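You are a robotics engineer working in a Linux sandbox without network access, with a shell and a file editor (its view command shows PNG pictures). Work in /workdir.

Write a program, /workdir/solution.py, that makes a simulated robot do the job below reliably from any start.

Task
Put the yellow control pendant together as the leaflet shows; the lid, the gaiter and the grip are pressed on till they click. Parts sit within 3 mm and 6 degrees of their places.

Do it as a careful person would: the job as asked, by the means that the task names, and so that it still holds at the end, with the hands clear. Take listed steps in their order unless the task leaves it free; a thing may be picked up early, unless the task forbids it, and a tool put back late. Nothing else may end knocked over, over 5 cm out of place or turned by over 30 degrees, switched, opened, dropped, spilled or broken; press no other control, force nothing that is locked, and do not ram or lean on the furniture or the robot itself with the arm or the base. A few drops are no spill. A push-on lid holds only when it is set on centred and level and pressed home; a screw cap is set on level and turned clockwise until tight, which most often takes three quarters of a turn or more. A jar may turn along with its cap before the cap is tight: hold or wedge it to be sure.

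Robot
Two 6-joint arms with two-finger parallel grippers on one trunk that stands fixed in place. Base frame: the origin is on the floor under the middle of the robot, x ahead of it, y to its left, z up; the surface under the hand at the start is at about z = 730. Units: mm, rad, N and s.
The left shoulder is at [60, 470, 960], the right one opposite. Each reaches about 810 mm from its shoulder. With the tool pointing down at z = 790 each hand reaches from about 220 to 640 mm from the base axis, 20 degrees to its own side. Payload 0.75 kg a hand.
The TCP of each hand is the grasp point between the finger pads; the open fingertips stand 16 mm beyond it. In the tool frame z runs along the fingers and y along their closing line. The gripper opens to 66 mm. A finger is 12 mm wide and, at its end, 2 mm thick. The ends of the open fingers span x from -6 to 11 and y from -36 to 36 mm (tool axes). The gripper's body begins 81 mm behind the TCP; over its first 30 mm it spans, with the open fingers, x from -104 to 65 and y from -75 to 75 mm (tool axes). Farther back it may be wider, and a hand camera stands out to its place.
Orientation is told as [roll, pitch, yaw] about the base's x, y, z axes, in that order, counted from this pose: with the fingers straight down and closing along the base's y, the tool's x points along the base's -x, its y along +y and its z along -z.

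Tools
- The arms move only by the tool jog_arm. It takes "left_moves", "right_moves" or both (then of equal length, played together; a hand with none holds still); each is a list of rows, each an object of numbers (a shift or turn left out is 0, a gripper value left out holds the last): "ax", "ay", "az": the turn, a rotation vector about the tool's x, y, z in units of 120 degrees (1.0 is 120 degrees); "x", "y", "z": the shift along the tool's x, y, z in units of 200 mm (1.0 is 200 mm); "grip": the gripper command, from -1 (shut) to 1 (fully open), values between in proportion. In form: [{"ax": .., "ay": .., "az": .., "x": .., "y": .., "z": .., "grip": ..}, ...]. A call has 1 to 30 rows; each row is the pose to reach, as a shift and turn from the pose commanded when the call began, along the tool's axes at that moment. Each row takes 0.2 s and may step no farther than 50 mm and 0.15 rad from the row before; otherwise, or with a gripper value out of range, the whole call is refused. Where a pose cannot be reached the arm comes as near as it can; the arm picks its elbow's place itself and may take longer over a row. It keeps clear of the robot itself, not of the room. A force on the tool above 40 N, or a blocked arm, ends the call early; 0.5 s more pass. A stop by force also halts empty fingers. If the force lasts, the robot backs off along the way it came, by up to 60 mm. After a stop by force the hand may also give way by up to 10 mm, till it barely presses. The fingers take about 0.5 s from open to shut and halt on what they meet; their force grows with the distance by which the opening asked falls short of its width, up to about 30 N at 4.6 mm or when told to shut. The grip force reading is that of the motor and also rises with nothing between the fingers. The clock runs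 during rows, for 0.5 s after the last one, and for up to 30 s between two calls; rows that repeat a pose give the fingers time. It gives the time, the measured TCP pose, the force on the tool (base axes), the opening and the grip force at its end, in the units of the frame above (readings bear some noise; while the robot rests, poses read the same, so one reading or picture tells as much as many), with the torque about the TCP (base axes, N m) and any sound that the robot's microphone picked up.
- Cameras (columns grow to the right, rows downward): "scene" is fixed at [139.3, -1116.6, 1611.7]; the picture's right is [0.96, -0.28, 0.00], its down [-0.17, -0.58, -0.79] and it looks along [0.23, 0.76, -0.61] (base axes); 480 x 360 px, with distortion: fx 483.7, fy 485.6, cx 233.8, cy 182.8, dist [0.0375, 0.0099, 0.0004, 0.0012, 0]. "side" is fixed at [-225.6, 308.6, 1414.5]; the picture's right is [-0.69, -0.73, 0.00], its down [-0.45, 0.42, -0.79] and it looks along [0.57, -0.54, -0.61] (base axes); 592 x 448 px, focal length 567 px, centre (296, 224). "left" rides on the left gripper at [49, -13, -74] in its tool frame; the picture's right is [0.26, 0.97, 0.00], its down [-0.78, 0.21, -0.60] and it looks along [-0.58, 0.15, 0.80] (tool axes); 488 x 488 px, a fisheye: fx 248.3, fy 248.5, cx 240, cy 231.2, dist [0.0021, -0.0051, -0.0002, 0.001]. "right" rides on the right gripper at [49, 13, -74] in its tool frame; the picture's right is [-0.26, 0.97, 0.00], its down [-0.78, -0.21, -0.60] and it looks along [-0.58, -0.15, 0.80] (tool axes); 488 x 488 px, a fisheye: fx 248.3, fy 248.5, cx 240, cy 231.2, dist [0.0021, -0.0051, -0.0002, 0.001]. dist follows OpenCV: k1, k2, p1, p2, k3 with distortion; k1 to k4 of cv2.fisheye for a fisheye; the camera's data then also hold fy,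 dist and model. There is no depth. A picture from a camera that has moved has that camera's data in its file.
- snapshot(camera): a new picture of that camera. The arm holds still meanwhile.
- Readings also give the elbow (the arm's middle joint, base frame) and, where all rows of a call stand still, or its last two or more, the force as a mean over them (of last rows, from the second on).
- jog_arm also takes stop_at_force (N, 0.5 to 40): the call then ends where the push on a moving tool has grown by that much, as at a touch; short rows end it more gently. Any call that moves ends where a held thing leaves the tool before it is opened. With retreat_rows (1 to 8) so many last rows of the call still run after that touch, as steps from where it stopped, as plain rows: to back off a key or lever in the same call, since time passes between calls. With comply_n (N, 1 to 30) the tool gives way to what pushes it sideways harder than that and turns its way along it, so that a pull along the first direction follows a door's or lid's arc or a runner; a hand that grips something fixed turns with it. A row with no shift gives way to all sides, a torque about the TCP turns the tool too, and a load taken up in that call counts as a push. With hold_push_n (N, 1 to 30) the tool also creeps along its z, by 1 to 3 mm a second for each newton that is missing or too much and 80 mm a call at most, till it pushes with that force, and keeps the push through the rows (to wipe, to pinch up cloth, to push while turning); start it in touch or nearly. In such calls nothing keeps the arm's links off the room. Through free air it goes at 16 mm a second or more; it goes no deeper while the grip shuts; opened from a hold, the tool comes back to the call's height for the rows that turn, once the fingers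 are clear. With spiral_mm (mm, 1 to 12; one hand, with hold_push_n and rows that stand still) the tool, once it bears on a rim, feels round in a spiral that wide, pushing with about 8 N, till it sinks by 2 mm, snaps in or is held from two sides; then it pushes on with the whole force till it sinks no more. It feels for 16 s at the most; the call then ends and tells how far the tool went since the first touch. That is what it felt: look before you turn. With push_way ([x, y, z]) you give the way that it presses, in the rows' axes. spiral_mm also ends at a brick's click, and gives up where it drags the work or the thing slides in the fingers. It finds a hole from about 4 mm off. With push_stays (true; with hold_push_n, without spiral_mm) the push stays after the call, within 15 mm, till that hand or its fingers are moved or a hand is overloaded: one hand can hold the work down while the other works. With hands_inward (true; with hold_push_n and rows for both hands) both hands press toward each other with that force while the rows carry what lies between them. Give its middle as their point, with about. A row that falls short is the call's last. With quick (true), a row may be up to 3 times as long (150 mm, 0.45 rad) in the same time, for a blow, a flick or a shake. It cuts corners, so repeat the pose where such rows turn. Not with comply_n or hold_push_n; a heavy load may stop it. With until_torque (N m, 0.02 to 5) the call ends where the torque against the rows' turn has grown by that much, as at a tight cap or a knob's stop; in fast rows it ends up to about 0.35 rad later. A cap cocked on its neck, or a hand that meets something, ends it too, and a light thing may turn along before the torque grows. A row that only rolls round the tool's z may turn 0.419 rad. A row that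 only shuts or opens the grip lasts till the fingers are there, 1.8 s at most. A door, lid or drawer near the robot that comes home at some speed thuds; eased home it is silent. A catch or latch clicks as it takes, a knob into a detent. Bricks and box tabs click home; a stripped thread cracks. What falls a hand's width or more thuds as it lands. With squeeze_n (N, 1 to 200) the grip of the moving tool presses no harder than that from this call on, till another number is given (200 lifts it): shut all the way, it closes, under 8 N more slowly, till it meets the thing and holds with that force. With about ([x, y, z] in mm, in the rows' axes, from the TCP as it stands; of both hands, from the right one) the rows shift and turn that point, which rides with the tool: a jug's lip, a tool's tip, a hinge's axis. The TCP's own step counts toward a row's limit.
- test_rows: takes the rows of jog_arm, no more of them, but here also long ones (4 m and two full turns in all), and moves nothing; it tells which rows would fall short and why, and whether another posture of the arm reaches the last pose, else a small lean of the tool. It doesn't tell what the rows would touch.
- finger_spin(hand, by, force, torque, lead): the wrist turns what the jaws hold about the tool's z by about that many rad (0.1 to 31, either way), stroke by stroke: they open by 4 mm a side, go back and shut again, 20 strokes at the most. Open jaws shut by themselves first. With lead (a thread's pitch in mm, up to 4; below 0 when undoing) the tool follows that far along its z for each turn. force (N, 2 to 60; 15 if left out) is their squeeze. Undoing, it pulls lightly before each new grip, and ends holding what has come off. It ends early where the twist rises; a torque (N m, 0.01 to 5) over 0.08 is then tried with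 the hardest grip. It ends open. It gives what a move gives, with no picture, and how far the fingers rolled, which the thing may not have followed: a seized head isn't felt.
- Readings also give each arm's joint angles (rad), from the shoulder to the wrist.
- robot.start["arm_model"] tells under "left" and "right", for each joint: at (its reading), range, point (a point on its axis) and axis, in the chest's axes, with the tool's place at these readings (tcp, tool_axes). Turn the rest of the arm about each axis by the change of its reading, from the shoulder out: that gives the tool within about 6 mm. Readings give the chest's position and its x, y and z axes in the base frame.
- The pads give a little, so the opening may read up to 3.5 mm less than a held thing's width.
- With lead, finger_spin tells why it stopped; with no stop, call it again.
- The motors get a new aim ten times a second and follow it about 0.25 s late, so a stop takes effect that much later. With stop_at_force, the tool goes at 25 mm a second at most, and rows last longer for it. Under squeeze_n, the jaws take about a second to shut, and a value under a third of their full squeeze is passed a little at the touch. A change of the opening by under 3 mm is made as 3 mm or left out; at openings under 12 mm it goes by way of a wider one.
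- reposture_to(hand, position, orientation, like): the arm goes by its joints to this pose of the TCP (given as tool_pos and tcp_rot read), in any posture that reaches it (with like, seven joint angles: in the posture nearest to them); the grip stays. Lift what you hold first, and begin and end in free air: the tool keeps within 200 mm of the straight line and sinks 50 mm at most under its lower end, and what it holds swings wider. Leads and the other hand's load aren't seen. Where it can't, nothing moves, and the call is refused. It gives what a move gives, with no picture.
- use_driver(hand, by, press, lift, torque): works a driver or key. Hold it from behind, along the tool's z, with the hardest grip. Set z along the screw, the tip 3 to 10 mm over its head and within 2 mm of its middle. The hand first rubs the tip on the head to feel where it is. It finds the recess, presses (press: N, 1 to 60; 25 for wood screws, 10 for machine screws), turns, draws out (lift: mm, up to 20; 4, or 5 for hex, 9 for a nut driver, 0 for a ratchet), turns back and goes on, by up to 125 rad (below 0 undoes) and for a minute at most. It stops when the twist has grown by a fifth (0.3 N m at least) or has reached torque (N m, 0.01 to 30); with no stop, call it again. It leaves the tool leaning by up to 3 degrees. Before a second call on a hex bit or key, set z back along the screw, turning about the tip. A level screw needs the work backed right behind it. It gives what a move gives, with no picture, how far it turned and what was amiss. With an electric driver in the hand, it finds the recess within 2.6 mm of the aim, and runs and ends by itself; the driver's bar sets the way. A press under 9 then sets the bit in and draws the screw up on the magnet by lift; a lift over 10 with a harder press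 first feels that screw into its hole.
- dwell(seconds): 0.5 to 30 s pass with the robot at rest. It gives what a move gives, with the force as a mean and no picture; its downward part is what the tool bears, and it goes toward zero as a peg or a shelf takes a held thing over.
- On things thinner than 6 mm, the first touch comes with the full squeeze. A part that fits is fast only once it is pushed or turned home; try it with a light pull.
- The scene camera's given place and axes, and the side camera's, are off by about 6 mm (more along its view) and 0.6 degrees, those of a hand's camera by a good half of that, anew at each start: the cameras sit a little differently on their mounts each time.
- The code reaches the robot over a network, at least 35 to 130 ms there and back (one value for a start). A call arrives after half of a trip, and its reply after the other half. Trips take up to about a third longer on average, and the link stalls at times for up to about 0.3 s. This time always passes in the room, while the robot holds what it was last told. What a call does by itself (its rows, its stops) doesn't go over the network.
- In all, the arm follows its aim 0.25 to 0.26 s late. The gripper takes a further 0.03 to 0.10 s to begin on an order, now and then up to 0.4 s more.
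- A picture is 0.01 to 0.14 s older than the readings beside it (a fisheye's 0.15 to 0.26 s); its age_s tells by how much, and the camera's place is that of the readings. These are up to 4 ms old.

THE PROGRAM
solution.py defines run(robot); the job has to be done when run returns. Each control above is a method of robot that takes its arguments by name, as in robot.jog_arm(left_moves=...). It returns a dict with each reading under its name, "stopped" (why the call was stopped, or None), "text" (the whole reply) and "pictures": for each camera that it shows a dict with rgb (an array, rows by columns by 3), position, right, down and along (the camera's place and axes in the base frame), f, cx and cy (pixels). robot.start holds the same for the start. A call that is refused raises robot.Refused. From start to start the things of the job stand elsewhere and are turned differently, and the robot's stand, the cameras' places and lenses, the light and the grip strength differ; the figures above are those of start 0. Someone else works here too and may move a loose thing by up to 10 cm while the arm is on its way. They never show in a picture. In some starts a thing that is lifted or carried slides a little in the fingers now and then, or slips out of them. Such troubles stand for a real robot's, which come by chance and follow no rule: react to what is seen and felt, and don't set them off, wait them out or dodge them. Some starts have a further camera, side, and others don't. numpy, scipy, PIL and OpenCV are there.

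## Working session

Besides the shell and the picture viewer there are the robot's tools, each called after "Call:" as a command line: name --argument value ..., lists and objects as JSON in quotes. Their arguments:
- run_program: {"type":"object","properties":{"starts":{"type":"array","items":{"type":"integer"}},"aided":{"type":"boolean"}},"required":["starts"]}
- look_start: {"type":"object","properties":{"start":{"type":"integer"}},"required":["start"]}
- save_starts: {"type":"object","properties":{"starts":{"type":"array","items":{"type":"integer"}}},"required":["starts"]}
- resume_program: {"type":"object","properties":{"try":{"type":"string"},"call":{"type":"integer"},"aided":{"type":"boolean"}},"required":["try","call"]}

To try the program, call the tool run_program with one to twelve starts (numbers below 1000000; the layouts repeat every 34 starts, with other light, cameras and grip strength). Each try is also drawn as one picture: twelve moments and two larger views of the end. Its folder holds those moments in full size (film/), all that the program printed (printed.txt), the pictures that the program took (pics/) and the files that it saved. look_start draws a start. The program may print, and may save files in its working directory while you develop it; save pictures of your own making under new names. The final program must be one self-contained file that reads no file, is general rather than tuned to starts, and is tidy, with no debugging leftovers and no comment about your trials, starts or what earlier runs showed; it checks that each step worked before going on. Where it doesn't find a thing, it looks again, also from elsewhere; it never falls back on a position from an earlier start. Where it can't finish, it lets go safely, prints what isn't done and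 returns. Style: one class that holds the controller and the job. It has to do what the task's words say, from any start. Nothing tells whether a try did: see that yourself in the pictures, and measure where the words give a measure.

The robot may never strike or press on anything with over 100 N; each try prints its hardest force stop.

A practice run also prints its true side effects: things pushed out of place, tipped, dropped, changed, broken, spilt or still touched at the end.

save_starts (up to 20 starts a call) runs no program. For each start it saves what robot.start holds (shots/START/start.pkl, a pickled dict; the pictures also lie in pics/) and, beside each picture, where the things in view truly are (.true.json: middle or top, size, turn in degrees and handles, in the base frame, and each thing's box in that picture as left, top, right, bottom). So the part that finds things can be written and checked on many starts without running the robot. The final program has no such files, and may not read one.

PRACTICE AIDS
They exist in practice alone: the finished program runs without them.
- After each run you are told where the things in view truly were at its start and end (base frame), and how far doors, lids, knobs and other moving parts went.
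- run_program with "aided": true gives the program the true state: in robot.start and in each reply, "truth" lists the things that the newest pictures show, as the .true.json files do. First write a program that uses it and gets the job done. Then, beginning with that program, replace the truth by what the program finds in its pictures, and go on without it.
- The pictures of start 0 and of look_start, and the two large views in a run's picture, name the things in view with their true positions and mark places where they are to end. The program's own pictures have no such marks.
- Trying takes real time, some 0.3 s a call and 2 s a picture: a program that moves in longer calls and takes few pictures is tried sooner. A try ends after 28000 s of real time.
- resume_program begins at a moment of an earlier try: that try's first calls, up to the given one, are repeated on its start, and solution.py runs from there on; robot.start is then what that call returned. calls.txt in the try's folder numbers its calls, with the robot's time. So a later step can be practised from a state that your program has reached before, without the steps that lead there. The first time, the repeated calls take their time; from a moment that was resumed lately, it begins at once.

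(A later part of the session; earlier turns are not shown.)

```bash
cd /workdir && cat src/h_job.py
```

```text
    # ------------------------------------------------------------ handling parts

    def reach_for(self, thing):
        """Bring a hand over a part and see it from close by; gives the plan that holds good then.

        A part that seems out of reach is looked for anew, since a far view may have misplaced it.
        """
        surveyed = False
        for _ in range(6):
            if thing.pose is None:
                self.recover(thing)
            try:
                plan, planned = self.plan(thing), thing.pose
            except Trouble:
                thing.lose(thing.pose)
                raise
            if plan.spot is not None and not surveyed:
                surveyed = True
                if any(self.review(picture, thing, within=420) for picture in self.sweep([plan.spot[:2, 3]], 0)):
                    continue
            arm, pose = plan.arm, planned @ plan.first_turn
            self.note('PLAN', thing.kind.name, arm.side, plan.cost, plan.hold.grasp.point, plan.hold.grasp.width, np.degrees(lean(pose @ plan.hold.pose @ frame(axes=TOOL_DOWN))), None if plan.spot is None else (plan.spot[:2, 3], round(np.degrees(lean(plan.last_turn)))))
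            self.make_way(arm)
            self.travel(arm, shifted(pose @ plan.hold.pose, (thing.top(pose, plan.hold.grasp) + 25) * UP), grip=OPEN)
            picture = self.look(arm)
            if not self.locate(thing, picture, spread=tuple(np.maximum(thing.kind.spread, CLOSE_UP))):
                thing.lose(planned)
            elif not self.review(picture, thing) and not differ(planned, thing.pose, 12, 0.25):
                return plan
        raise Trouble(f"the {thing.kind.name} was not found")

    def sink(self, arm, target):
        """Go straight down to a pose, and ease off if something is in the way; gives the distance that is left."""
        free = arm.force[2]
        for _ in range(2):
            self.slide(arm, (target - arm.pose)[:3, 3] * UP)
            short = (arm.pose - target)[2, 3]
            self.note('at grasp', (arm.pose - target)[:3, 3], arm.force)
            if arm.force[2] > free + 2.2:
                self.slide(arm, max(short, 0.5) * UP)
                break
            if short < 0.9:
                break
        return short

    def touch(self, arm, expected):
        """Go down till the fingertips bear on something at about some pose; gives by how much higher that is."""
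        free = max(arm.force[2], 0)
        for stride in ((arm.pose - expected)[2, 3], 1.5, 1.5, 1.5, 1.5, 1.5):
            self.slide(arm, -stride * UP)
            self.note('touch', (arm.pose - expected)[:3, 3], arm.force)
            if arm.force[2] > free + BEARING:
                break
        return (arm.pose - expected)[2, 3]

    def squash(self, arm, gasket):
        """Ease the gasket up till it gives between the fingers; if it is snagged and gave only in the air, it would fall."""
        start = arm.pose
        for _ in range(14):
            if arm.opening < 32 or (arm.pose - start)[2, 3] > 4:
                break
            self.slide(arm, 1.5 * UP)
            self.note('squash', (arm.pose - start)[:3, 3], arm.opening)
        if arm.opening >= 32:
            gasket.snagged = True
            self.glide(arm, start)
        return 15 < arm.opening and not gasket.snagged

    def take(self, thing, plan):
        """Pick a part up; for a gasket that lies flat, the fingertips first feel for the table."""
        arm, kind, grasp = plan.arm, thing.kind, plan.hold.grasp
        pose, self.clicked = thing.pose @ plan.first_turn, False
        top = thing.top(pose, grasp)

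        def tool(height):
            return shifted(pose @ plan.hold.pose, height * UP)

        self.glide(arm, tool(min(top, 14) + 9), grip=grasp.width + 2 * plan.margin)
        self.settle(arm, tool(min(top, 14) + 3), near=1.2, square=0.02)
        if kind is GASKET and apply(pose, grasp.point)[2] < TABLE_HEIGHT + 6:
            short = self.touch(arm, tool(-0.5))
            pose = shifted(pose, short * UP)
            self.slide(arm, 1.5 * UP)
        else:
            short = self.sink(arm, tool(-3 if kind is GASKET and plan.spot is not None else -0.4 - thing.deeper))
        held = short < 4.5 and self.grip(arm, 0, squeeze_n=kind.squeeze) and 0.35 * grasp.width < arm.opening < grasp.width + 2
        if held and kind is GASKET and grasp.seats and norm((pose - thing.goal)[:2, 3]) > 25:
            held = self.squash(arm, thing)
        if not held:
            self.note('BAD GRASP', arm.opening)
            thing.distrust(plan.hold, missed=arm.opening < 0.35 * grasp.width)
            self.grip(arm, grasp.width + 2 * plan.margin + 3)
            self.glide(arm, tool(top + 15))
            raise Trouble(f"the fingers got no good hold of the {kind.name}")
        self.note('closed', arm.opening, self.reply[arm.side + '_grasp_force'], (arm.pose - tool(0))[:3, 3], arm.force)
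        nominal = inverse(plan.hold.pose)
        off = apply(inverse(arm.pose) @ pose, grasp.point) - apply(nominal, grasp.point)
        arm.load, thing.pose = Load(thing, shifted(nominal, off * [1, 0, 1]), grasp.width, plan.last_turn), None
        try:
            self.follow(arm, [arm.nearest(tool(height)) for height in ((2, 4) if self.threaded(arm) else (3, 12, 30))])
            if not self.see_load(arm, self.look(arm)):
                raise Trouble(f"the {kind.name} does not sit well in the fingers")
        except Trouble:
            thing.distrust(plan.hold)
            raise
        thing.snagged = False

    def let_go(self, arm, rise):
        """Open a little and go straight up."""
        load, arm.load = arm.load, None
        load.thing.pose = arm.pose @ load.pose
        self.grip(arm, min(OPEN, max(load.width, arm.opening) + 7))
        self.glide(arm, shifted(arm.pose, rise * UP))

    def set_aside(self, arm, spot):
        """Stand the held part on the table."""
        thing = arm.load.thing

        def tool(height):
            return shifted(spot, height * UP) @ inverse(arm.load.pose)

        self.travel(arm, tool(25))
        picture = self.look(arm)
        self.see_load(arm, picture)
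        if self.review(picture) and clearance(apply(spot, thing.kind.bulk), self.scene()) < 8:
            raise Trouble(f"the place for the {thing.kind.name} is taken")
        self.settle(arm, tool(8), near=2, square=0.02)
        lowest = min(TABLE_HEIGHT, apply(tool(0), finger_points(round(arm.opening)))[:, 2].min() + 1)
        self.slide(arm, (tool(TABLE_HEIGHT - lowest - 1.5) - arm.pose)[:3, 3] * UP)
        self.note('aside', (arm.pose - tool(0))[:3, 3], arm.force)
        self.let_go(arm, thing.kind.height + 15)
        thing.pose = frame([*thing.pose[:2, 3], TABLE_HEIGHT], yaw=heading(thing.pose))
        if lean(spot) > 0.1:
            thing.lose(spot)

    def put_down(self, arm):
        """Get rid of a held part safely, at the best free spot."""
        load, scene = arm.load, self.scene()
        if self.threaded(arm):
            return self.let_go(arm, load.thing.kind.arrival)
        poses = [spot @ turned for spot in islice(self.free_spots(load.thing, scene), 80) for turned in load.thing.kind.turns]
        ease, pose = best_of((-self.pose_cost(arm, pose @ inverse(load.pose), load.width + 6, 25, scene), pose) for pose in poses)
        if pose is not None and ease > -np.inf:
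            self.set_aside(arm, pose)
        else:
            self.slide(arm, (TABLE_HEIGHT - apply(arm.pose @ load.pose, load.thing.kind.points)[:, 2].min()) * UP, stop_at_force=15)
            self.let_go(arm, load.thing.kind.height + 15)
        return load.thing.lose(load.thing.pose)

    @staticmethod
    def over_seat(arm, height):
        """The tool's pose that holds its part at some height above the seat."""
        return shifted(arm.load.thing.goal @ arm.load.turn, height * UP) @ inverse(arm.load.pose)

    @staticmethod
    def miss(arm):
        """How far the held part is from its seat."""
        return (arm.pose @ arm.load.pose - arm.load.thing.goal)[:3, 3]

    def threaded(self, arm):
        """Whether the hand holds the gasket by its sides round the stick; lifted off again, it would buckle and fall."""
        return arm.load.thing.kind is GASKET and arm.load.width > 50 and np.all(np.abs(self.miss(arm)) < (25, 25, 60))

    def see_work(self, arm):
        """See how the held part and the case stand to each other now."""
        picture, before, load = self.look(arm), self.case.pose, arm.load
        seen = self.see_load(arm, picture)
        if not self.locate(self.case, picture) or differ(before, self.case.pose, 8, 0.08):
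            self.case_doubted = True
            raise Trouble("the case is not where it was")
        if not seen or arm.opening < 0.6 * load.width and load.thing.kind is not GASKET:
            raise Trouble(f"the {load.thing.kind.name} has slid too far in the fingers")

    def glance(self, arm):
        """Update the held part and the case from a picture, where it shows them well."""
        picture = self.look(arm)
        self.see_load(arm, picture)
        agreement, pose = self.refit(self.case, picture, self.case.pose)
        self.note('glance', agreement, gap(self.case.pose, pose) * [1, 1, 1, 1e3, 1e3, 1e3])
        if agreement > 0.45 and not differ(pose, self.case.pose, 4, 0.03):
            self.case.pose = pose

    def line_up(self, arm):
        """Bring the held part exactly over its seat."""
        hover = arm.load.thing.kind.hover
        self.glide(arm, self.over_seat(arm, hover + 6))
        self.settle(arm, self.over_seat(arm, hover), near=1.5)
        self.see_work(arm)
        for _ in range(6):
            error = gap(arm.pose, self.over_seat(arm, hover))
            if norm(self.miss(arm)[:2]) < 0.5 and norm(error[3:]) < 0.012:
                break
            self.correct(arm, arm.pose @ step(0.8 * error))
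        self.note('lined up', self.miss(arm), gap(arm.pose, self.over_seat(arm, 0))[3:] * 1e3)

    def trimmed(self, arm, aim, slack=0.9):
        """A commanded pose in which the wrist makes up for what the held part is off its seat sideways, unless that is resisted."""
        off, kind = self.miss(arm) * [1, 1, 0], arm.load.thing.kind
        twist = turn_vector(self.over_seat(arm, 0) @ inverse(arm.pose))[2] * (kind.symmetry != ROUND)
        guided = self.miss(arm)[2] < (3 if kind is GAITER else min(kind.entry - 3, 20))
        if guided or arm.force @ unit(off) > min(4, kind.squeeze / 2):
            return aim
        return arm.rocked(aim, -unit(off) * min(0.7 * norm(off), 2) * (norm(off) > slack), twist * (abs(twist) > 0.004))

    def feel_down(self, arm):
        """Go down in small steps, and rub the part to and fro where it catches; tells whether it got to its seat."""
        kind, held, rubs, waits = arm.load.thing.kind, arm.load.pose, 0, 0
        for _ in range(90):
            height = self.miss(arm)[2]
            if height < kind.drop - 0.5:
                return True
            if arm.force[2] < BEARING + 0.7 + 0.2 * rubs:
                stride = 0.7 if arm.force[2] > BEARING else 3.0 if 7 < height < kind.entry - 6 else 1.1
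                if height > kind.entry - 0.5 and norm(self.miss(arm)[:2]) > 0.6 and waits < 8:
                    stride, waits = 0, waits + 1
                if not self.jog(arm, [self.trimmed(arm, self.shifted_aim(arm, -stride * UP), 0.9 if stride else 0)] * 2):
                    break
                self.note('step', stride, self.miss(arm), arm.force, arm.opening, turn_vector(self.over_seat(arm, 0) @ inverse(arm.pose)) * 1e3)
                if height - self.miss(arm)[2] > 0.5 * stride or arm.force[2] < BEARING:
                    continue
            if self.miss(arm)[2] < kind.drop + ((3.2 if kind is GAITER else 4) if kind.clicks else 1.0) + 0.12 * rubs:
                return True
            self.glance(arm)
            if rubs == len(RUBS) or differ(held, arm.load.pose, 4, 0.12):
                break
            if not self.wiggle(arm, self.trimmed(arm, arm.forward(arm.aim)), min(RUBS[rubs], kind.squeeze * 0.6)):
                break
            rubs += 1
            self.note('wiggle', rubs, self.miss(arm), arm.force, arm.opening)
        return False

    def lower(self, arm):
        """Ease the held part into its seat and, if it is one that clicks, press it home; tells whether that worked."""
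        kind, self.clicked = arm.load.thing.kind, False
        for height in (40, kind.entry + 8, kind.entry + 2):
            if self.miss(arm)[2] > height + 1.5:
                self.slide(arm, height * UP - self.miss(arm) * [0.6, 0.6, 1])
                self.note('down', height, self.miss(arm), arm.force, arm.opening)
            if kind in (GASKET, GAITER) and height == kind.entry + 8 or abs(arm.opening - arm.load.seen_at) > 0.4 * arm.load.width:
                self.see_work(arm)
        if not self.feel_down(arm):
            return False
        if kind.clicks and not self.clicked:
            self.grip(arm, 0, squeeze_n=200)
            self.press(arm, (12, 20, 26, 31, 36, 50))
        self.see_load(arm, self.look(arm))
        self.note('end', self.miss(arm))
        return self.clicked if kind.clicks else self.miss(arm)[2] < kind.drop + 4

    def insert(self, thing, plan):
        """Bring the held part to its seat and let go of it there."""
        arm, kind = plan.arm, thing.kind
        if self.threaded(arm):
            arm.load.turn = inverse(thing.goal) @ kind.turned_like(thing.goal, arm.pose @ arm.load.pose)
            self.glide(arm, self.over_seat(arm, kind.entry + 3))
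        else:
            across = self.case.pose[:3, 1] * np.sign(self.case.pose[:3, 1] @ (arm.shoulder - self.case.pose[:3, 3]))
            self.travel(arm, shifted(self.over_seat(arm, kind.arrival), across * (70 if kind is LID else 0)))
            self.see_work(arm)
            if kind is LID:
                self.glide(arm, self.over_seat(arm, kind.arrival))
        for _ in range(3):
            if differ(arm.load.pose, inverse(plan.hold.pose), 4, 0.1):
                if self.pose_cost(arm, self.over_seat(arm, kind.drop + 1), arm.load.width + 1, 15, self.scene()) == np.inf:
                    raise Trouble(f"the {kind.name} has slid too far in the fingers")
            if not self.threaded(arm):
                self.line_up(arm)
            if self.lower(arm) or self.threaded(arm):
                return self.let_go(arm, kind.arrival + 10)
        thing.distrust(plan.hold)
        raise Trouble(f"the {kind.name} does not go into its seat")

    def seated(self, thing):
        near = thing.kind.apart(thing.pose, thing.goal) < (10 if thing.kind.clicks else thing.kind.tolerance)
        return near and (self.clicked or not thing.kind.clicks)

    def check_seat(self, arm, thing):
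        """See that a part has stayed in its seat, from more sides if in doubt, and from then on count it as a piece of the case."""
        kind, pictures, agreement = thing.kind, [], 0.0
        self.grip(arm, OPEN)
        for view in (None, *SEAT_VIEWS):
            picture, before = self.view(arm, thing.goal[:3, 3], *view) if view else self.look(arm), self.case.pose
            if picture and self.locate(self.case, picture):
                for earlier in pictures:
                    earlier.pose = self.case.pose @ inverse(before) @ earlier.pose
                pictures.append(picture)
                agreement = self.see_on_work(thing, pictures)
                if len(pictures) == 3 or agreement > 0.7 and kind not in (KEYPAD, GASKET) and kind.apart(thing.pose, thing.goal) < 2:
                    break
        if agreement < 0.25:
            thing.lose(thing.goal)
            raise Trouble(f"the {kind.name} is not seen in its seat")
        if not self.seated(thing):
            raise Trouble(f"the {kind.name} lies askew")
        if kind is BOARD:
            thing.seat = thing.seat @ step(gap(thing.goal, thing.pose).clip(-0.9, 0.9) * [1, 1, 0, 0, 0, 1])
        self.case.solids += [Moved(solid, inverse(self.case.pose) @ thing.goal) for solid in thing.solids]
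        self.things.remove(thing)

    def fit(self, thing):
        """Take a part to its seat, by way of a better spot on the table if need be."""
        troubles = []
        for _ in range(14):
            try:
                for arm in self.arms:
                    if arm.load:
                        self.put_down(arm)
                if self.case_doubted and self.search([self.case], self.case.pose[:3, 3]):
                    raise Trouble("the case was not found")
                self.case_doubted = False
                if thing.pose is None:
                    self.recover(thing)
                    if self.seated(thing):
                        return self.check_seat(self.right, thing)
                plan = self.reach_for(thing)
                self.take(thing, plan)
                if plan.spot is None:
                    self.insert(thing, plan)
                    return self.check_seat(plan.arm, thing)
                self.set_aside(plan.arm, plan.spot @ plan.last_turn)
            except Trouble as trouble:
                self.note('TROUBLE', trouble, self.versus(thing))
                troubles.append(str(trouble))
                if troubles.count(str(trouble)) > (1 if "found" in str(trouble) else 3):
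                    break
        raise Trouble(", ".join(dict.fromkeys(troubles)) or f"the {thing.kind.name} could not be brought to its seat")

    def withdraw(self):
        """Leave the hands empty and clear of the work."""
        for arm in self.arms:
            for action in (self.put_down, self.park):
                try:
                    if arm.load or action == self.park:
                        action(arm)
                except Trouble as trouble:
                    print(f"While withdrawing: {trouble}.")

    def run(self):
        try:
            self.get_ready()
            for part in self.parts:
                self.fit(part)
            print("The pendant is put together.")
        except Trouble as trouble:
            print(f"Stopped: {trouble}. Not fitted:", ", ".join(part.kind.name for part in self.parts if part in self.things))
        self.withdraw()
```

```bash
cd /workdir && cat src/f_ctl.py
```

```text
# ---------------------------------------------------------------- the controller and the job

ROW_UNITS = np.repeat([200.0, np.radians(120)], 3)
STIFFNESS = np.array([250e3, 280e3, 220e3, 75e3, 75e3, 75e3])
PARKS = {"left": (330, 300, 950), "right": (330, -330, 950)}
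DETOUR = 1.0
# A fallen part is turned up by this much and then tips onto its foot.
RIGHTING = np.radians(72)
# An upward force above this tells that the hand bears on something.
BEARING = 3.2
# How widely a part that catches is rubbed about, try by try.
RUBS = (1.8, 2.5, 3.5, 4.5, 5, 6, 6, 6)
SIGHT = unit([-0.25, 0, 0.97])
# Places to look at, in a first and a second sweep of the table.
SWEEPS = ([(540, 130), (320, 110), (290, -120), (540, -120), (540, -420), (290, -400)],
          [(430, 230), (620, 40), (250, 20), (420, -30), (620, -270), (420, -520), (230, -260), (420, -270)])
# Views of the case that tell an arm's errors: the distance, the hand's lean, the side that it leans to, and its roll.
CASE_VIEWS = {"right": [(260, 0, 0, -0.7), (220, 0, 0, 0.8), (200, 0.5, 0, 0), (200, 0.45, 1.5, -1.5), (200, 0.45, -1.5, 1.5),
                        (200, 0.3, 3.1, -2.3)],
              "left": [(330, 0.5, 0, 0), (330, 0.6, 0, 1.2), (330, 0.6, 0, -1.2)]}
SEAT_VIEWS = [(170, 0.45, 1.5, -1.2), (170, 0.45, -1.5, 1.2), (170, 0.4, 0, 0)]
# How far a pose may be off, in shifts and turns.
UNSURE, SEATED, ASKEW = (15, 15, 15, 0.08, 0.08, 0.08), (1, 1, 1, 0.02, 0.02, 0.02), (6, 6, 5, 0.12, 0.12, 0.1)
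DROPPED, CLOSE_UP = (8, 8, 12, 0.25, 0.25, 0.15), (4, 4, 3, 0, 0, 0)
HELD, SLID = (1.5, 0.3, 0.7, 0.005, 0.04, 0.015), (5, 0.4, 5, 0.006, 0.25, 0.02)
NEAR, FAR = (8, 5, 3, 1.5), (20, 14, 9, 6, 4, 2.5, 1.5)


class Trouble(Exception):
    """A step did not go as it should."""


class PendantJob:
    """Puts the control pendant together."""

    def __init__(self, robot):
        self.robot, self.reply, self.clicked, self.phase = robot, robot.start, False, 0
        self.left, self.right = Arm("left", robot.start), Arm("right", robot.start)
        self.arms = self.right, self.left
        self.case, self.leaflet, self.table = Thing(CASE), Thing(LEAFLET), None
        self.case_doubted = False
        board, lid = Thing(BOARD, self.case, (0, 0, 28)), Thing(LID, self.case, (0, 0, 41))
        self.parts = [*(Thing(GROMMET, self.case, (x, 0, 26)) for x in (-90, 90)),
                      *(Thing(DAMPER, self.case, (x, 0, 16)) for x in (-POST, POST)),
                      board,
                      Thing(KEYPAD, board, (KEYS, 0, 2)),
                      Thing(GASKET, self.case, (0, 0, 44)),
                      lid,
                      Thing(GAITER, lid, (STICK, 0, 11)),
                      Thing(COLLAR, lid, (STICK, 0, 14)),
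                      Thing(GRIP, board, (STICK, 0, 60))]
        self.things = sorted([self.case, self.leaflet, Thing(REST), *self.parts], key=lambda thing: PLAINEST.index(thing.kind))

    def scene(self, *without):
        """The things on the table whose places are known, as solids and poses."""
        return [(thing.solids, thing.pose) for thing in self.things if thing.pose is not None and thing not in without]

    def surroundings(self, thing):
        """All that may hide a thing: the other things and what the hands hold."""
        return self.scene(thing) + [(arm.load.thing.solids, arm.pose @ arm.load.pose) for arm in self.arms if arm.load]

    # ------------------------------------------------------------ moving

    def jog(self, arm, aims, grip=None, **options):
        """Send the arm through some commanded poses, in steps that fit a row; tells whether it got through them."""
        aims = [between for last, aim in zip([arm.forward(arm.aim), *aims], aims) for between in stages(last, aim, 48, 0.143)]
        for first in range(0, len(aims), 30):
            origin, rows = arm.forward(arm.aim), []
            for aim in aims[first:first + 30]:
                change = (gap(origin, aim) / ROW_UNITS).round(7)
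                rows.append(dict(zip(("x", "y", "z", "ax", "ay", "az"), change.tolist())))
                if grip is not None:
                    rows[-1]["grip"] = float(np.clip(2 * grip / OPEN - 1, -1, 1))
            try:
                self.reply = self.robot.jog_arm(**{arm.side + "_moves": rows}, **options)
            except self.robot.Refused as refusal:
                raise Trouble(f"a move of the {arm.side} arm was refused") from refusal
            stopped = self.reply["stopped"]
            arm.read(self.reply)
            arm.aim = arm.reading if stopped else arm.solve(aim)
            self.clicked |= any(sound in self.reply["text"] for sound in ("snap", "click"))
            if arm.load and (arm.opening < 2 or "left the tool" in (stopped or "")):
                thing, arm.load = arm.load.thing, None
                thing.lose(arm.pose)
                self.note('SLIP', thing.kind.name, arm.pose[:3, 3])
                raise Trouble(f"the {thing.kind.name} slipped out of the fingers")
            if stopped:
                return False
        return True

    def steer(self, arm, aims, **options):
        """Move the joints' aims through some values, in steps that fit a row."""
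        poses, last = [], arm.aim
        for aim in aims:
            probes = [arm.forward(q) for q in np.linspace(last, aim, 7)]
            steps = [gap(a, b) for a, b in zip(probes, probes[1:])]
            count = int(6 * max(max(norm(s[:3]) / 42, norm(s[3:]) / 0.125) for s in steps)) + 1
            poses += [arm.forward(q) for q in np.linspace(last, aim, count + 1)[1:]]
            last = aim
        return self.jog(arm, poses + poses[-1:], **options)

    def follow(self, arm, path, **options):
        """Move through some joint angles in free air, making up for the joints' sag and play."""
        rest, play = arm.reading + arm.sag(arm.reading), arm.play(arm.reading)
        arm.aim = np.clip(arm.aim, rest - 1.4 * play, rest + 1.4 * play)
        slack, last, aims = (arm.aim - rest) / play, arm.angles, []
        for q in path:
            slack = np.where(np.abs(q - last) > 0.002, np.sign(q - last), slack)
            aims.append(q - arm.error(q) + arm.sag(q) + slack * arm.play(q))
            last = q
        return self.steer(arm, aims, **options)

    def glide(self, arm, target, **options):
        """Go along a straight line to a near pose."""
        return self.follow(arm, [arm.nearest(pose) for pose in stages(arm.pose, target, 12, 0.1)], **options)

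    def shifted_aim(self, arm, shift):
        """The commanded pose, not turned, that shifts the tool by so much in base axes."""
        origin, place = arm.forward(arm.aim), arm.pose[:3, 3]
        effects = [arm.forward(arm.angles + arm.solve(shifted(origin, 0.1 * e)) - arm.aim)[:3, 3] - place for e in np.eye(3)]
        return shifted(origin, np.linalg.solve(np.transpose(effects), 0.1 * np.asarray(shift, float)))

    def slide(self, arm, shift, pace=8.0, **options):
        """Go on by a shift without turning; the joints keep their play if it continues the last move."""
        origin, goal = arm.forward(arm.aim), self.shifted_aim(arm, shift)
        shares = np.linspace(0, 1, int(norm(shift) / pace) + 2)[1:]
        return self.jog(arm, [shifted(origin, (goal - origin)[:3, 3] * s) for s in [*shares, 1]], **options)

    def swing(self, arm, aim, **options):
        """Come to a commanded pose from above and from one side, so that the play is always taken up alike."""
        q = arm.solve(aim)
        back = (2 * arm.play(q) + [0.004, 0.008, 0.006, 0, 0, 0]) * [-1, -1, -arm.elbow_way, 0, 0, 0]

        def away(shares):
            return shifted(aim, arm.wrist(q + back * [*shares, 0, 0, 0]) - arm.wrist(q))

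        shares = [(0, 1, 0), (1, 1, 1), (1, 1, 1), (0.3, 1, 0.3), (0, 1, 0), (0, 0.5, 0), (0, 0.15, 0), (0, 0, 0), (0, 0, 0)]
        return self.jog(arm, [away(s) for s in shares], **options)

    def settle(self, arm, target, near=0.4, square=0.009, **options):
        """Bring the tool to a pose in free air, ready to go straight down from it."""
        q = arm.solve(target)
        arm.elbow_way = 1 if arm.wrist(q)[2] - 8 > arm.shoulder[2] else -1
        aim = q - arm.error(q) + arm.sag(q) + arm.play(q) * [1, 1, arm.elbow_way, 0, -1, 0]
        self.follow(arm, [arm.solve(shifted(target, 6 * UP))], **options)
        self.swing(arm, arm.forward(aim))
        for _ in range(6):
            miss = gap(arm.pose, target)
            if norm(miss[:3]) < near and norm(miss[3:]) < square:
                break
            self.correct(arm, target, square)

    def correct(self, arm, target, square=0.009):
        """One step toward a near pose; a small turn is left out, since turning unsettles the wrist."""
        if norm(gap(arm.pose, target)[3:]) > square:
            return self.swing(arm, arm.forward(arm.aim + arm.solve(target) - arm.angles))
        return self.swing(arm, self.shifted_aim(arm, (target - arm.pose)[:3, 3]))

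    def wiggle(self, arm, origin, size):
        """Rub the tool's tip to and fro in all directions round a commanded pose, and twist it a little."""
        aims = []
        for row in range(1, 28):
            self.phase += 1
            shift = size * np.sin(row * np.pi / 3) * about_z(0.125 * self.phase)[:, 0]
            aims.append(arm.rocked(origin, shift, 0.004 * size * np.sin(0.73 * self.phase) * (row < 27)))
        return self.jog(arm, aims + [origin])

    def stand_room(self, arm, pose, opening):
        """How far the hand would keep from the robot's own stand, which the arm judges by its readings."""
        q, points = arm.solve(pose), np.vstack([HAND_POINTS, finger_points(round(opening))])
        points = np.vstack([apply(pose, points), apply(arm.forward(q - arm.error(q) + arm.sag(q)), points)])
        return np.maximum(points[:, 0] - STAND_FRONT, points[:, 2] - STAND_TOP).min()

    def room_at(self, arm, pose, scene):
        """How far the hand and its load would be from the things at a pose."""
        points = [HAND_POINTS, finger_points(round(arm.opening))]
        if arm.load:
            points.append(apply(arm.load.pose, arm.load.thing.kind.points))
        return min(clearance(apply(pose, np.vstack(points)), scene), self.stand_room(arm, pose, arm.opening) + 14)

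    def travel(self, arm, target, **options):
        """Go up, across and down to a pose, high enough to clear all things; a load is kept low."""
        start, scene = arm.pose, self.scene()

        def leg(pose, height, inward):
            rise = height - pose[2, 3]
            return [arm.nearest(shifted(pose, UP * rise * s), inward * s ** 3) for s in np.linspace(0, 1, int(rise / 25) + 2)]

        ways, lowest = [], max(start[2, 3], target[2, 3], TABLE_HEIGHT + (0 if arm.load else 120))
        for rise, inward in ((0, 0), (20, 0), (45, 0), (70, 0), (100, 0), (45, 60), (100, 70), (130, 140), (200, 200)):
            up, down = leg(start, lowest + rise, inward), leg(target, lowest + rise, inward)[::-1]
            across = np.linspace(up[-1], down[0], int(np.abs(up[-1] - down[0]) @ [600, 600, 300, 200, 200, 100] / 25) + 2)
            ways.append((min(self.room_at(arm, arm.forward(q), scene) for q in across), [*up[1:], *down]))
            if ways[-1][0] > 20:
                break
        path = best_of(ways)[1]
        self.note('travel', arm.side, target[:3, 3], len(ways), best_of(ways)[0])
        if not self.follow(arm, path, **options):
            raise Trouble(f"the {arm.side} arm was stopped on its way")
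        if differ(arm.pose, arm.forward(path[-1]), 12, 0.08):
            self.note('SHORT', gap(arm.pose, arm.forward(path[-1])), path[-1])
            self.follow(arm, path[-1:])
            if differ(arm.pose, arm.forward(path[-1]), 12, 0.08):
                raise Trouble(f"the {arm.side} arm fell short")

    def park(self, arm):
        if norm(arm.pose[:3, 3] - PARKS[arm.side]) > 30:
            self.travel(arm, frame(PARKS[arm.side], TOOL_DOWN), grip=OPEN)

    def make_way(self, arm):
        self.park(self.left if arm is self.right else self.right)

    def press(self, arm, forces):
        """Push straight down with each of some forces in turn, till it clicks, and ease off."""
        rest, lead = arm.aim, arm.rates(arm.angles).T @ -UP / STIFFNESS
        start = arm.pose  # dev
        for force in forces:
            done = self.steer(arm, np.linspace(arm.aim, rest + force * lead, 5)[1:])
            self.note('press', force, (arm.pose - start)[:3, 3], gap(start, arm.pose)[3:] * 1e3, arm.force, arm.opening)
            if not done:
                return
            if self.clicked:
                break
        self.steer(arm, np.linspace(arm.aim, rest, 4)[1:])
        self.note('eased', (arm.pose - start)[:3, 3], arm.force)

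    def grip(self, arm, opening, **options):
        return self.jog(arm, [arm.forward(arm.aim)] * 3, grip=opening, **options)

    # ------------------------------------------------------------ looking

    def look(self, arm):
        """A picture of a hand's camera, with its true pose and with the fingers marked."""
        picture = Picture(self.robot.snapshot(camera=arm.side)["pictures"][arm.side])
        picture.pose = arm.pose @ arm.mount
        picture.hide(fingers(round(arm.opening)), arm.pose)
        return picture

    def view(self, arm, point, distance, tilt=0.0, side=0.0, roll=0.0):
        """A picture of a point from about the asked direction, or None if the arm can't get there."""
        outward, scene = about_z(bearing(arm.shoulder, point)), self.scene()
        for farther, extra in product((0, 30), sorted(np.arange(-0.3, 0.85, 0.1), key=abs)):
            axes = outward @ about_y(-extra) @ about_z(side) @ about_y(-tilt) @ about_z(roll - side) @ TOOL_DOWN
            tool = frame(point - axes @ (arm.mount[:3, 3] + (distance + farther) * SIGHT), axes)
            if arm.spare(tool) > 5 and arm.room(arm.solve(tool)) > 0.01 and self.room_at(arm, tool, scene) > 19:
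                self.make_way(arm)
                self.travel(arm, tool)
                return self.look(arm)
        return None

    def sweep(self, spots, roll):
        """Pictures of some places on the table, each taken by a free hand, the nearer one if it can."""
        pictures = []
        for x, y in spots:
            point = np.array([x, y, TABLE_HEIGHT])
            for arm in sorted(self.arms, key=lambda arm: norm(point - arm.shoulder)):
                picture = None if arm.load else self.view(arm, point, 290, roll=roll - bearing(arm.shoulder, point) / 2)
                if picture:
                    pictures.append(picture)
                    break
        return pictures

    def refit(self, thing, pictures, pose, spread=None, reaches=NEAR):
        """How well a thing's edges agree with pictures at best, near some pose, and the pose at which they do."""
        prior = information_in(pose, spread or thing.kind.spread, pose[:3, 3])
        pose, agreement, _ = fit_shape(pictures, thing.solids, pose, prior, self.surroundings(thing), reaches)
        return agreement, pose

    def support(self, thing, pictures, pose):
        """How well some pictures agree with a thing's pose, when each may be a little off on its own."""
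        return np.mean([self.refit(thing, picture, pose, SEATED, NEAR[2:])[0] for picture in pictures])

    def guesses(self, thing, pictures, area, fallen=False):
        """Poses within an area at which pictures show a thing's colours; a fallen one may lie in any way and on other things."""
        kind, stances = thing.kind, [frame(UP * height) for height in thing.kind.rests]
        if fallen:
            stances = [shifted(stance, height * UP) for height in (0, 20, 45)
                       for stance in (frame(), *(kind.laid(fall.tipped()) for fall in kind.falls))]
        patterns = [Pattern(thing.solids, stance) for stance in stances]
        for picture in pictures:
            blind = (TABLE, GOLD, MIRROR, patterns[0].main) if fallen else range(len(PALETTE))
            backdrop = picture.backdrop(self.surroundings(thing), blind)
            for pattern, stance in zip(patterns, stances):
                turns = LEAFLET_TURNS if kind is LEAFLET else (0, 2 * np.pi / (1 if lean(stance) else kind.symmetry))
                for score, place in pattern.match(picture, *backdrop, area, turns):
                    place = place if thing.pose is None or fallen else kind.turned_like(place, thing.pose)
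                    for yaw in (0, np.pi) if kind in (BOARD, LID) and not lean(stance) else (0,):
                        yield score, picture, place @ frame(yaw=yaw) @ stance

    def candidates(self, thing, pictures, area, **how):
        """Poses that a thing may have within an area, each with how well its colours and its edges agree."""
        for score, picture, pose in self.guesses(thing, pictures, area):
            yield (score, 1.0, pose) if thing is self.leaflet else (score, *self.refit(thing, picture, pose, **how))

    def find(self, thing, pictures, **how):
        """Look for a thing all over some pictures; tells whether they show it."""
        area = LEAFLET_AREA if thing is self.leaflet else WORK_AREA
        found = self.candidates(thing, pictures, area, **how)
        confidence, pose = best_of((score * agreement, pose) for score, agreement, pose in found)
        self.note('find', thing.kind.name, confidence, None if pose is None else self.versus(thing, pose))
        if confidence > thing.kind.sure:
            thing.pose = pose
        return confidence > thing.kind.sure

    def locate(self, thing, picture, **how):
        """Find a thing again, where it was or nearby; tells whether the picture shows it."""
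        agreement, pose = self.refit(thing, picture, thing.pose, **how)
        first = agreement  # dev
        if agreement < 0.72:
            found = self.candidates(thing, [picture], thing.pose[:2, 3] + [[-130], [130]], **how)
            agreement, pose = best_of([(agreement, pose), *((fit - 0.08, other) for score, fit, other in found
                                                           if score * fit > 0.7 * thing.kind.sure)])
        self.note('locate', thing.kind.name, first, agreement, gap(thing.pose, pose) * [1, 1, 1, 1e3, 1e3, 1e3])
        if agreement > 0.3:
            thing.pose = pose
        return agreement > 0.3

    def review(self, picture, *without, within=300):
        """Follow up things that a picture should show and does not; tells whether one has moved."""
        moved = False
        for thing in self.things:
            if thing.pose is None or thing in (self.leaflet, *without) or norm(thing.pose[:3, 3] - picture.pose[:3, 3]) > within:
                continue
            if picture.shows(picture.project(apply(thing.pose, thing.kind.points))).mean() > 0.7:
                before = thing.pose
                if self.refit(thing, picture, before)[0] < 0.3 and self.locate(thing, picture):
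                    moved |= differ(before, thing.pose, 10, 0.3)
        return moved

    def search(self, things, near=None):
        """Look for some things, first at a likely place and then all over the table; gives those still missing."""
        for spots, roll in zip(([] if near is None else [near[:2]], *SWEEPS), (0, 0, 0.9)):
            if things and spots:
                pictures = self.sweep(spots, roll)
                things = [thing for thing in things if not self.find(thing, pictures)]
        return things

    def fit_fallen(self, thing, pictures, guesses):
        """For the likeliest guesses of a fallen part: the score, how well pictures agree, and the pose that is fitted to them."""
        points = thing.kind.points
        for score, source, guess in sorted(guesses, key=lambda guess: -guess[0])[:16]:
            grounded = int(apply(guess, points)[:, 2].min() < TABLE_HEIGHT + 10)
            for spread, reaches, handicap in [(ON_TABLE, NEAR, 0)] * grounded + [(DROPPED, FAR, 0.1)]:
                pose = self.refit(thing, pictures or source, guess, spread, reaches)[1]
                if min(clearance(apply(pose, points), self.scene(thing)), apply(pose, points)[:, 2].min() - TABLE_HEIGHT) > -4:
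                    yield score, self.support(thing, pictures or [source], pose) - handicap, pose

    def examine(self, thing, place):
        """Look from three sides at a place where a fallen part may lie; tells whether it does."""
        for arm in sorted(self.arms, key=lambda arm: norm(place - arm.shoulder) + 150 * (arm is self.left)):
            pictures = [picture for view in SEAT_VIEWS if (picture := self.view(arm, place, *view))]
            if len(pictures) > 1:
                guesses = list(self.guesses(thing, pictures, place[:2] + [[-60], [60]], True))
                if norm((place - thing.goal[:3, 3])[:2]) < 30:
                    guesses += [(1.0, None, shifted(thing.goal, height * UP)) for height in (0, thing.kind.entry)]
                agreement, pose = best_of(fit[1:] for fit in self.fit_fallen(thing, pictures, guesses))
                self.note('examine', thing.kind.name, agreement, None if pose is None else self.versus(thing, pose))
                thing.pose = pose if agreement > 0.25 + thing.kind.sure / 2 else None
                break
        return thing.pose is not None

    def recover(self, thing):
        """Find a part that was dropped or has gone: in its seat, where it was last, or anywhere on the table."""
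        if norm((thing.lost_at - thing.goal[:3, 3])[:2]) < 30 and self.examine(thing, thing.goal[:3, 3]):
            return
        for spots, roll in zip(([thing.lost_at[:2]], *SWEEPS), (0, 0, 0.9)):
            fits = self.fit_fallen(thing, None, self.guesses(thing, self.sweep(spots, roll), WORK_AREA, True))
            tried = []
            for score, agreement, pose in sorted(fits, key=lambda fit: -fit[0] * fit[1]):
                if score * agreement > 0.3 * thing.kind.sure and all(norm(pose[:2, 3] - place) > 50 for place in tried):
                    self.note('suspect', thing.kind.name, score, agreement, self.versus(thing, pose))
                    tried.append(pose[:2, 3])
                    if len(tried) <= 2 and self.examine(thing, pose[:3, 3]):
                        return
        raise Trouble(f"the {thing.kind.name} was not found")

    def see_load(self, arm, picture):
        """Fit the pose of a held part, which may have slid in the fingers; tells whether it is known how it sits."""
        load, firm = arm.load, abs(arm.opening - arm.load.seen_at) < 0.8
        solids, best, clear, found = load.shape(arm.opening), 0.25, False, None
        for drop, spread, reaches, handicap in ((0, HELD, NEAR[-2:], 0), (0, HELD, NEAR, 0.1 * firm),
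                                                *((drop, SLID, FAR, 0.08 + 0.17 * firm) for drop in (0, 8, 16, 26, 38))):
            if best + handicap > 0.9 or drop and best > 0.4:
                break
            guess, prior = shifted(arm.pose @ load.pose, -drop * UP), information_in(load.pose, spread, FINGERTIP)
            pose, agreement, _ = fit_shape(picture, solids, guess, prior, self.scene(), reaches)
            if agreement - handicap > best and not differ(guess, pose, 14, 0.6):
                best, clear, found = agreement - handicap, agreement > 0.55 or not firm, inverse(arm.pose) @ pose
        self.note('load', best, clear, None if found is None else gap(load.pose, found) * [1, 1, 1, 1e3, 1e3, 1e3], arm.opening)
        if clear:
            load.pose, load.seen_at = found, arm.opening
        return clear or firm

    def see_on_work(self, thing, pictures):
        """Fit the pose of a part that lies in its seat or near it; gives how well the pictures agree."""
        kind = thing.kind
        fits = [self.refit(thing, pictures, thing.goal, SEATED)]
        seated = self.support(thing, pictures, fits[0][1])
        self.note('SEAT', kind.name, len(pictures), fits[0][0], seated, gap(thing.goal, fits[0][1]) * [1, 1, 1, 1e3, 1e3, 1e3], kind.apart(fits[0][1], thing.goal), self.versus(thing))
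        perches = [thing.goal @ frame((x, y, kind.entry)) for x, y in ((0, 0), (-6, 0), (6, 0), (0, -6), (0, 6))]
        for guess in (thing.pose, *perches) if fits[0][0] < 0.75 and len(pictures) > 1 else ():
            agreement, pose = self.refit(thing, pictures, guess, ASKEW, FAR)
            self.note('  perch', agreement, self.support(thing, pictures, pose), kind.apart(pose, thing.goal)) if agreement > fits[0][0] else 0
            rests = abs(clearance(apply(pose, kind.points), self.scene(thing))) < 3
            if rests and not differ(guess, pose, 25, 0.7) and self.support(thing, pictures, pose) > seated + 0.06:
                fits.append((agreement - 0.12, pose))
        thing.pose = best_of(fits)[1]
        return self.support(thing, pictures, thing.pose)

    # ------------------------------------------------------------ getting ready

    def find_fingers(self, arm):
        """Learn the seat of a hand's camera from the outline of its fingers."""
        information = np.diag(MOUNT_SPREAD ** -2.0)
        for opening in (24, OPEN):
            self.grip(arm, opening)
            picture = self.look(arm)
            picture.hidden[:HAND_ROW] = 0
            tool, _, information = fit_shape(picture, fingers(round(arm.opening)), arm.pose, information, reaches=FAR)
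            arm.mount = inverse(tool) @ picture.pose
            self.note('fingers', arm.side, _, arm.mount[:3, 3])
        arm.finger_sighting = inverse(arm.mount), surety(information, [0.3, 0.3, 0.3, 0.005, 0.005, 0.005])

    def calibrate(self):
        """Fit both arms' offsets, their cameras' seats and the case's pose to all sightings; gives the misfit that is left."""
        def misfits(change):
            case = self.case.pose @ step(change[:6])
            return np.r_[case[2, :2] / 0.001, (case[2, 3] - TABLE_HEIGHT) / 0.5,
                         self.right.misfits(change[6:18], case), self.left.misfits(change[18:], case)]

        scale = np.repeat([1, 0.01, *2 * [0.01, 0.01, 1, 0.01]], 3)
        fit = least_squares(misfits, np.zeros(30), x_scale=scale, ftol=1e-3, max_nfev=20)
        self.case.pose = self.case.pose @ step(fit.x[:6])
        for arm, change in zip(self.arms, np.split(fit.x[6:], 2)):
            arm.offsets, arm.mount = arm.offsets + change[:6], arm.mount @ step(change[6:])
        self.note('calib', np.degrees(self.right.offsets), np.degrees(self.left.offsets), self.case.pose[:3, 3], np.degrees(heading(self.case.pose)), fit.fun.std())
        return fit.fun.std()

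    @staticmethod
    def label_evidence(picture, pose):
        """Above zero if a picture shows the label on the case's front wall or a bare back wall; below zero the other way round."""
        evidence = 0.0
        for sign, turned in zip((1, -1), CASE.turns):
            wall = pose @ turned
            middle, beside = apply(wall, LABEL), apply(wall, LABEL + np.sign(LABEL) * [50, 0, 0])
            facing, pixels = unit(middle - picture.pose[:3, 3]) @ wall[:3, 1], picture.project(np.stack([middle, beside]))
            paler = np.diff(tone(picture.sample(pixels))[..., 2], axis=0)[0]
            evidence += sign * np.mean((paler - 0.3) * picture.shows(pixels).all(0) * (facing - 0.15).clip(0))
        return evidence

    def learn_arms(self):
        """Learn the arms' errors and the case's pose from views of the case; tells whether these agree."""
        for spot in [(430, -170), *SWEEPS[0][::-1]]:
            pictures = self.sweep([spot], 0)
            self.find(self.leaflet, pictures)
            if self.find(self.case, pictures, spread=UNSURE, reaches=FAR):
                break
        else:
            return False
        label = 0.0
        for arm in self.arms:
            for view in CASE_VIEWS[arm.side]:
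                picture, expected = self.view(arm, apply(self.case.pose, 30 * UP), *view), self.case.pose
                if picture and self.locate(self.case, picture, spread=UNSURE, reaches=FAR):
                    seen, _, information = fit_shape(picture, CASE.solids, self.case.pose, UNSURE, reaches=NEAR[2:])
                    arm.sightings.append((arm.reading, inverse(picture.pose) @ seen, surety(information, [0.2] * 3 + [0.0015] * 3)))
                    label += self.label_evidence(picture, seen)
                    self.case.pose = expected
                    if self.calibrate() > 2.6:
                        return False
        self.note('label', label)
        self.case.pose = self.case.pose @ CASE.turns[int(label < 0)]
        return len(self.right.sightings) >= 4 and len(self.left.sightings) >= 2 and abs(label) > 0.02

    def get_ready(self):
        """Learn the robot's own errors, and find all the things."""
        for arm in self.arms[::-1]:
            self.park(arm)
            self.find_fingers(arm)
        mounts = [arm.mount for arm in self.arms]
        for _ in range(4):
            for arm, mount in zip(self.arms, mounts):
                arm.offsets, arm.mount, arm.sightings = np.zeros(6), mount, []
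            if self.learn_arms():
                break
        else:
            raise Trouble("the case was not seen clearly")
        self.search([thing for thing in self.things if thing is not self.case])
        feet = np.vstack([apply(pose, skin(solids, 50)) for solids, pose in self.scene()])
        self.table = np.percentile(feet[feet[:, 2] < TABLE_HEIGHT + 14, :2], (0, 100), 0)
```

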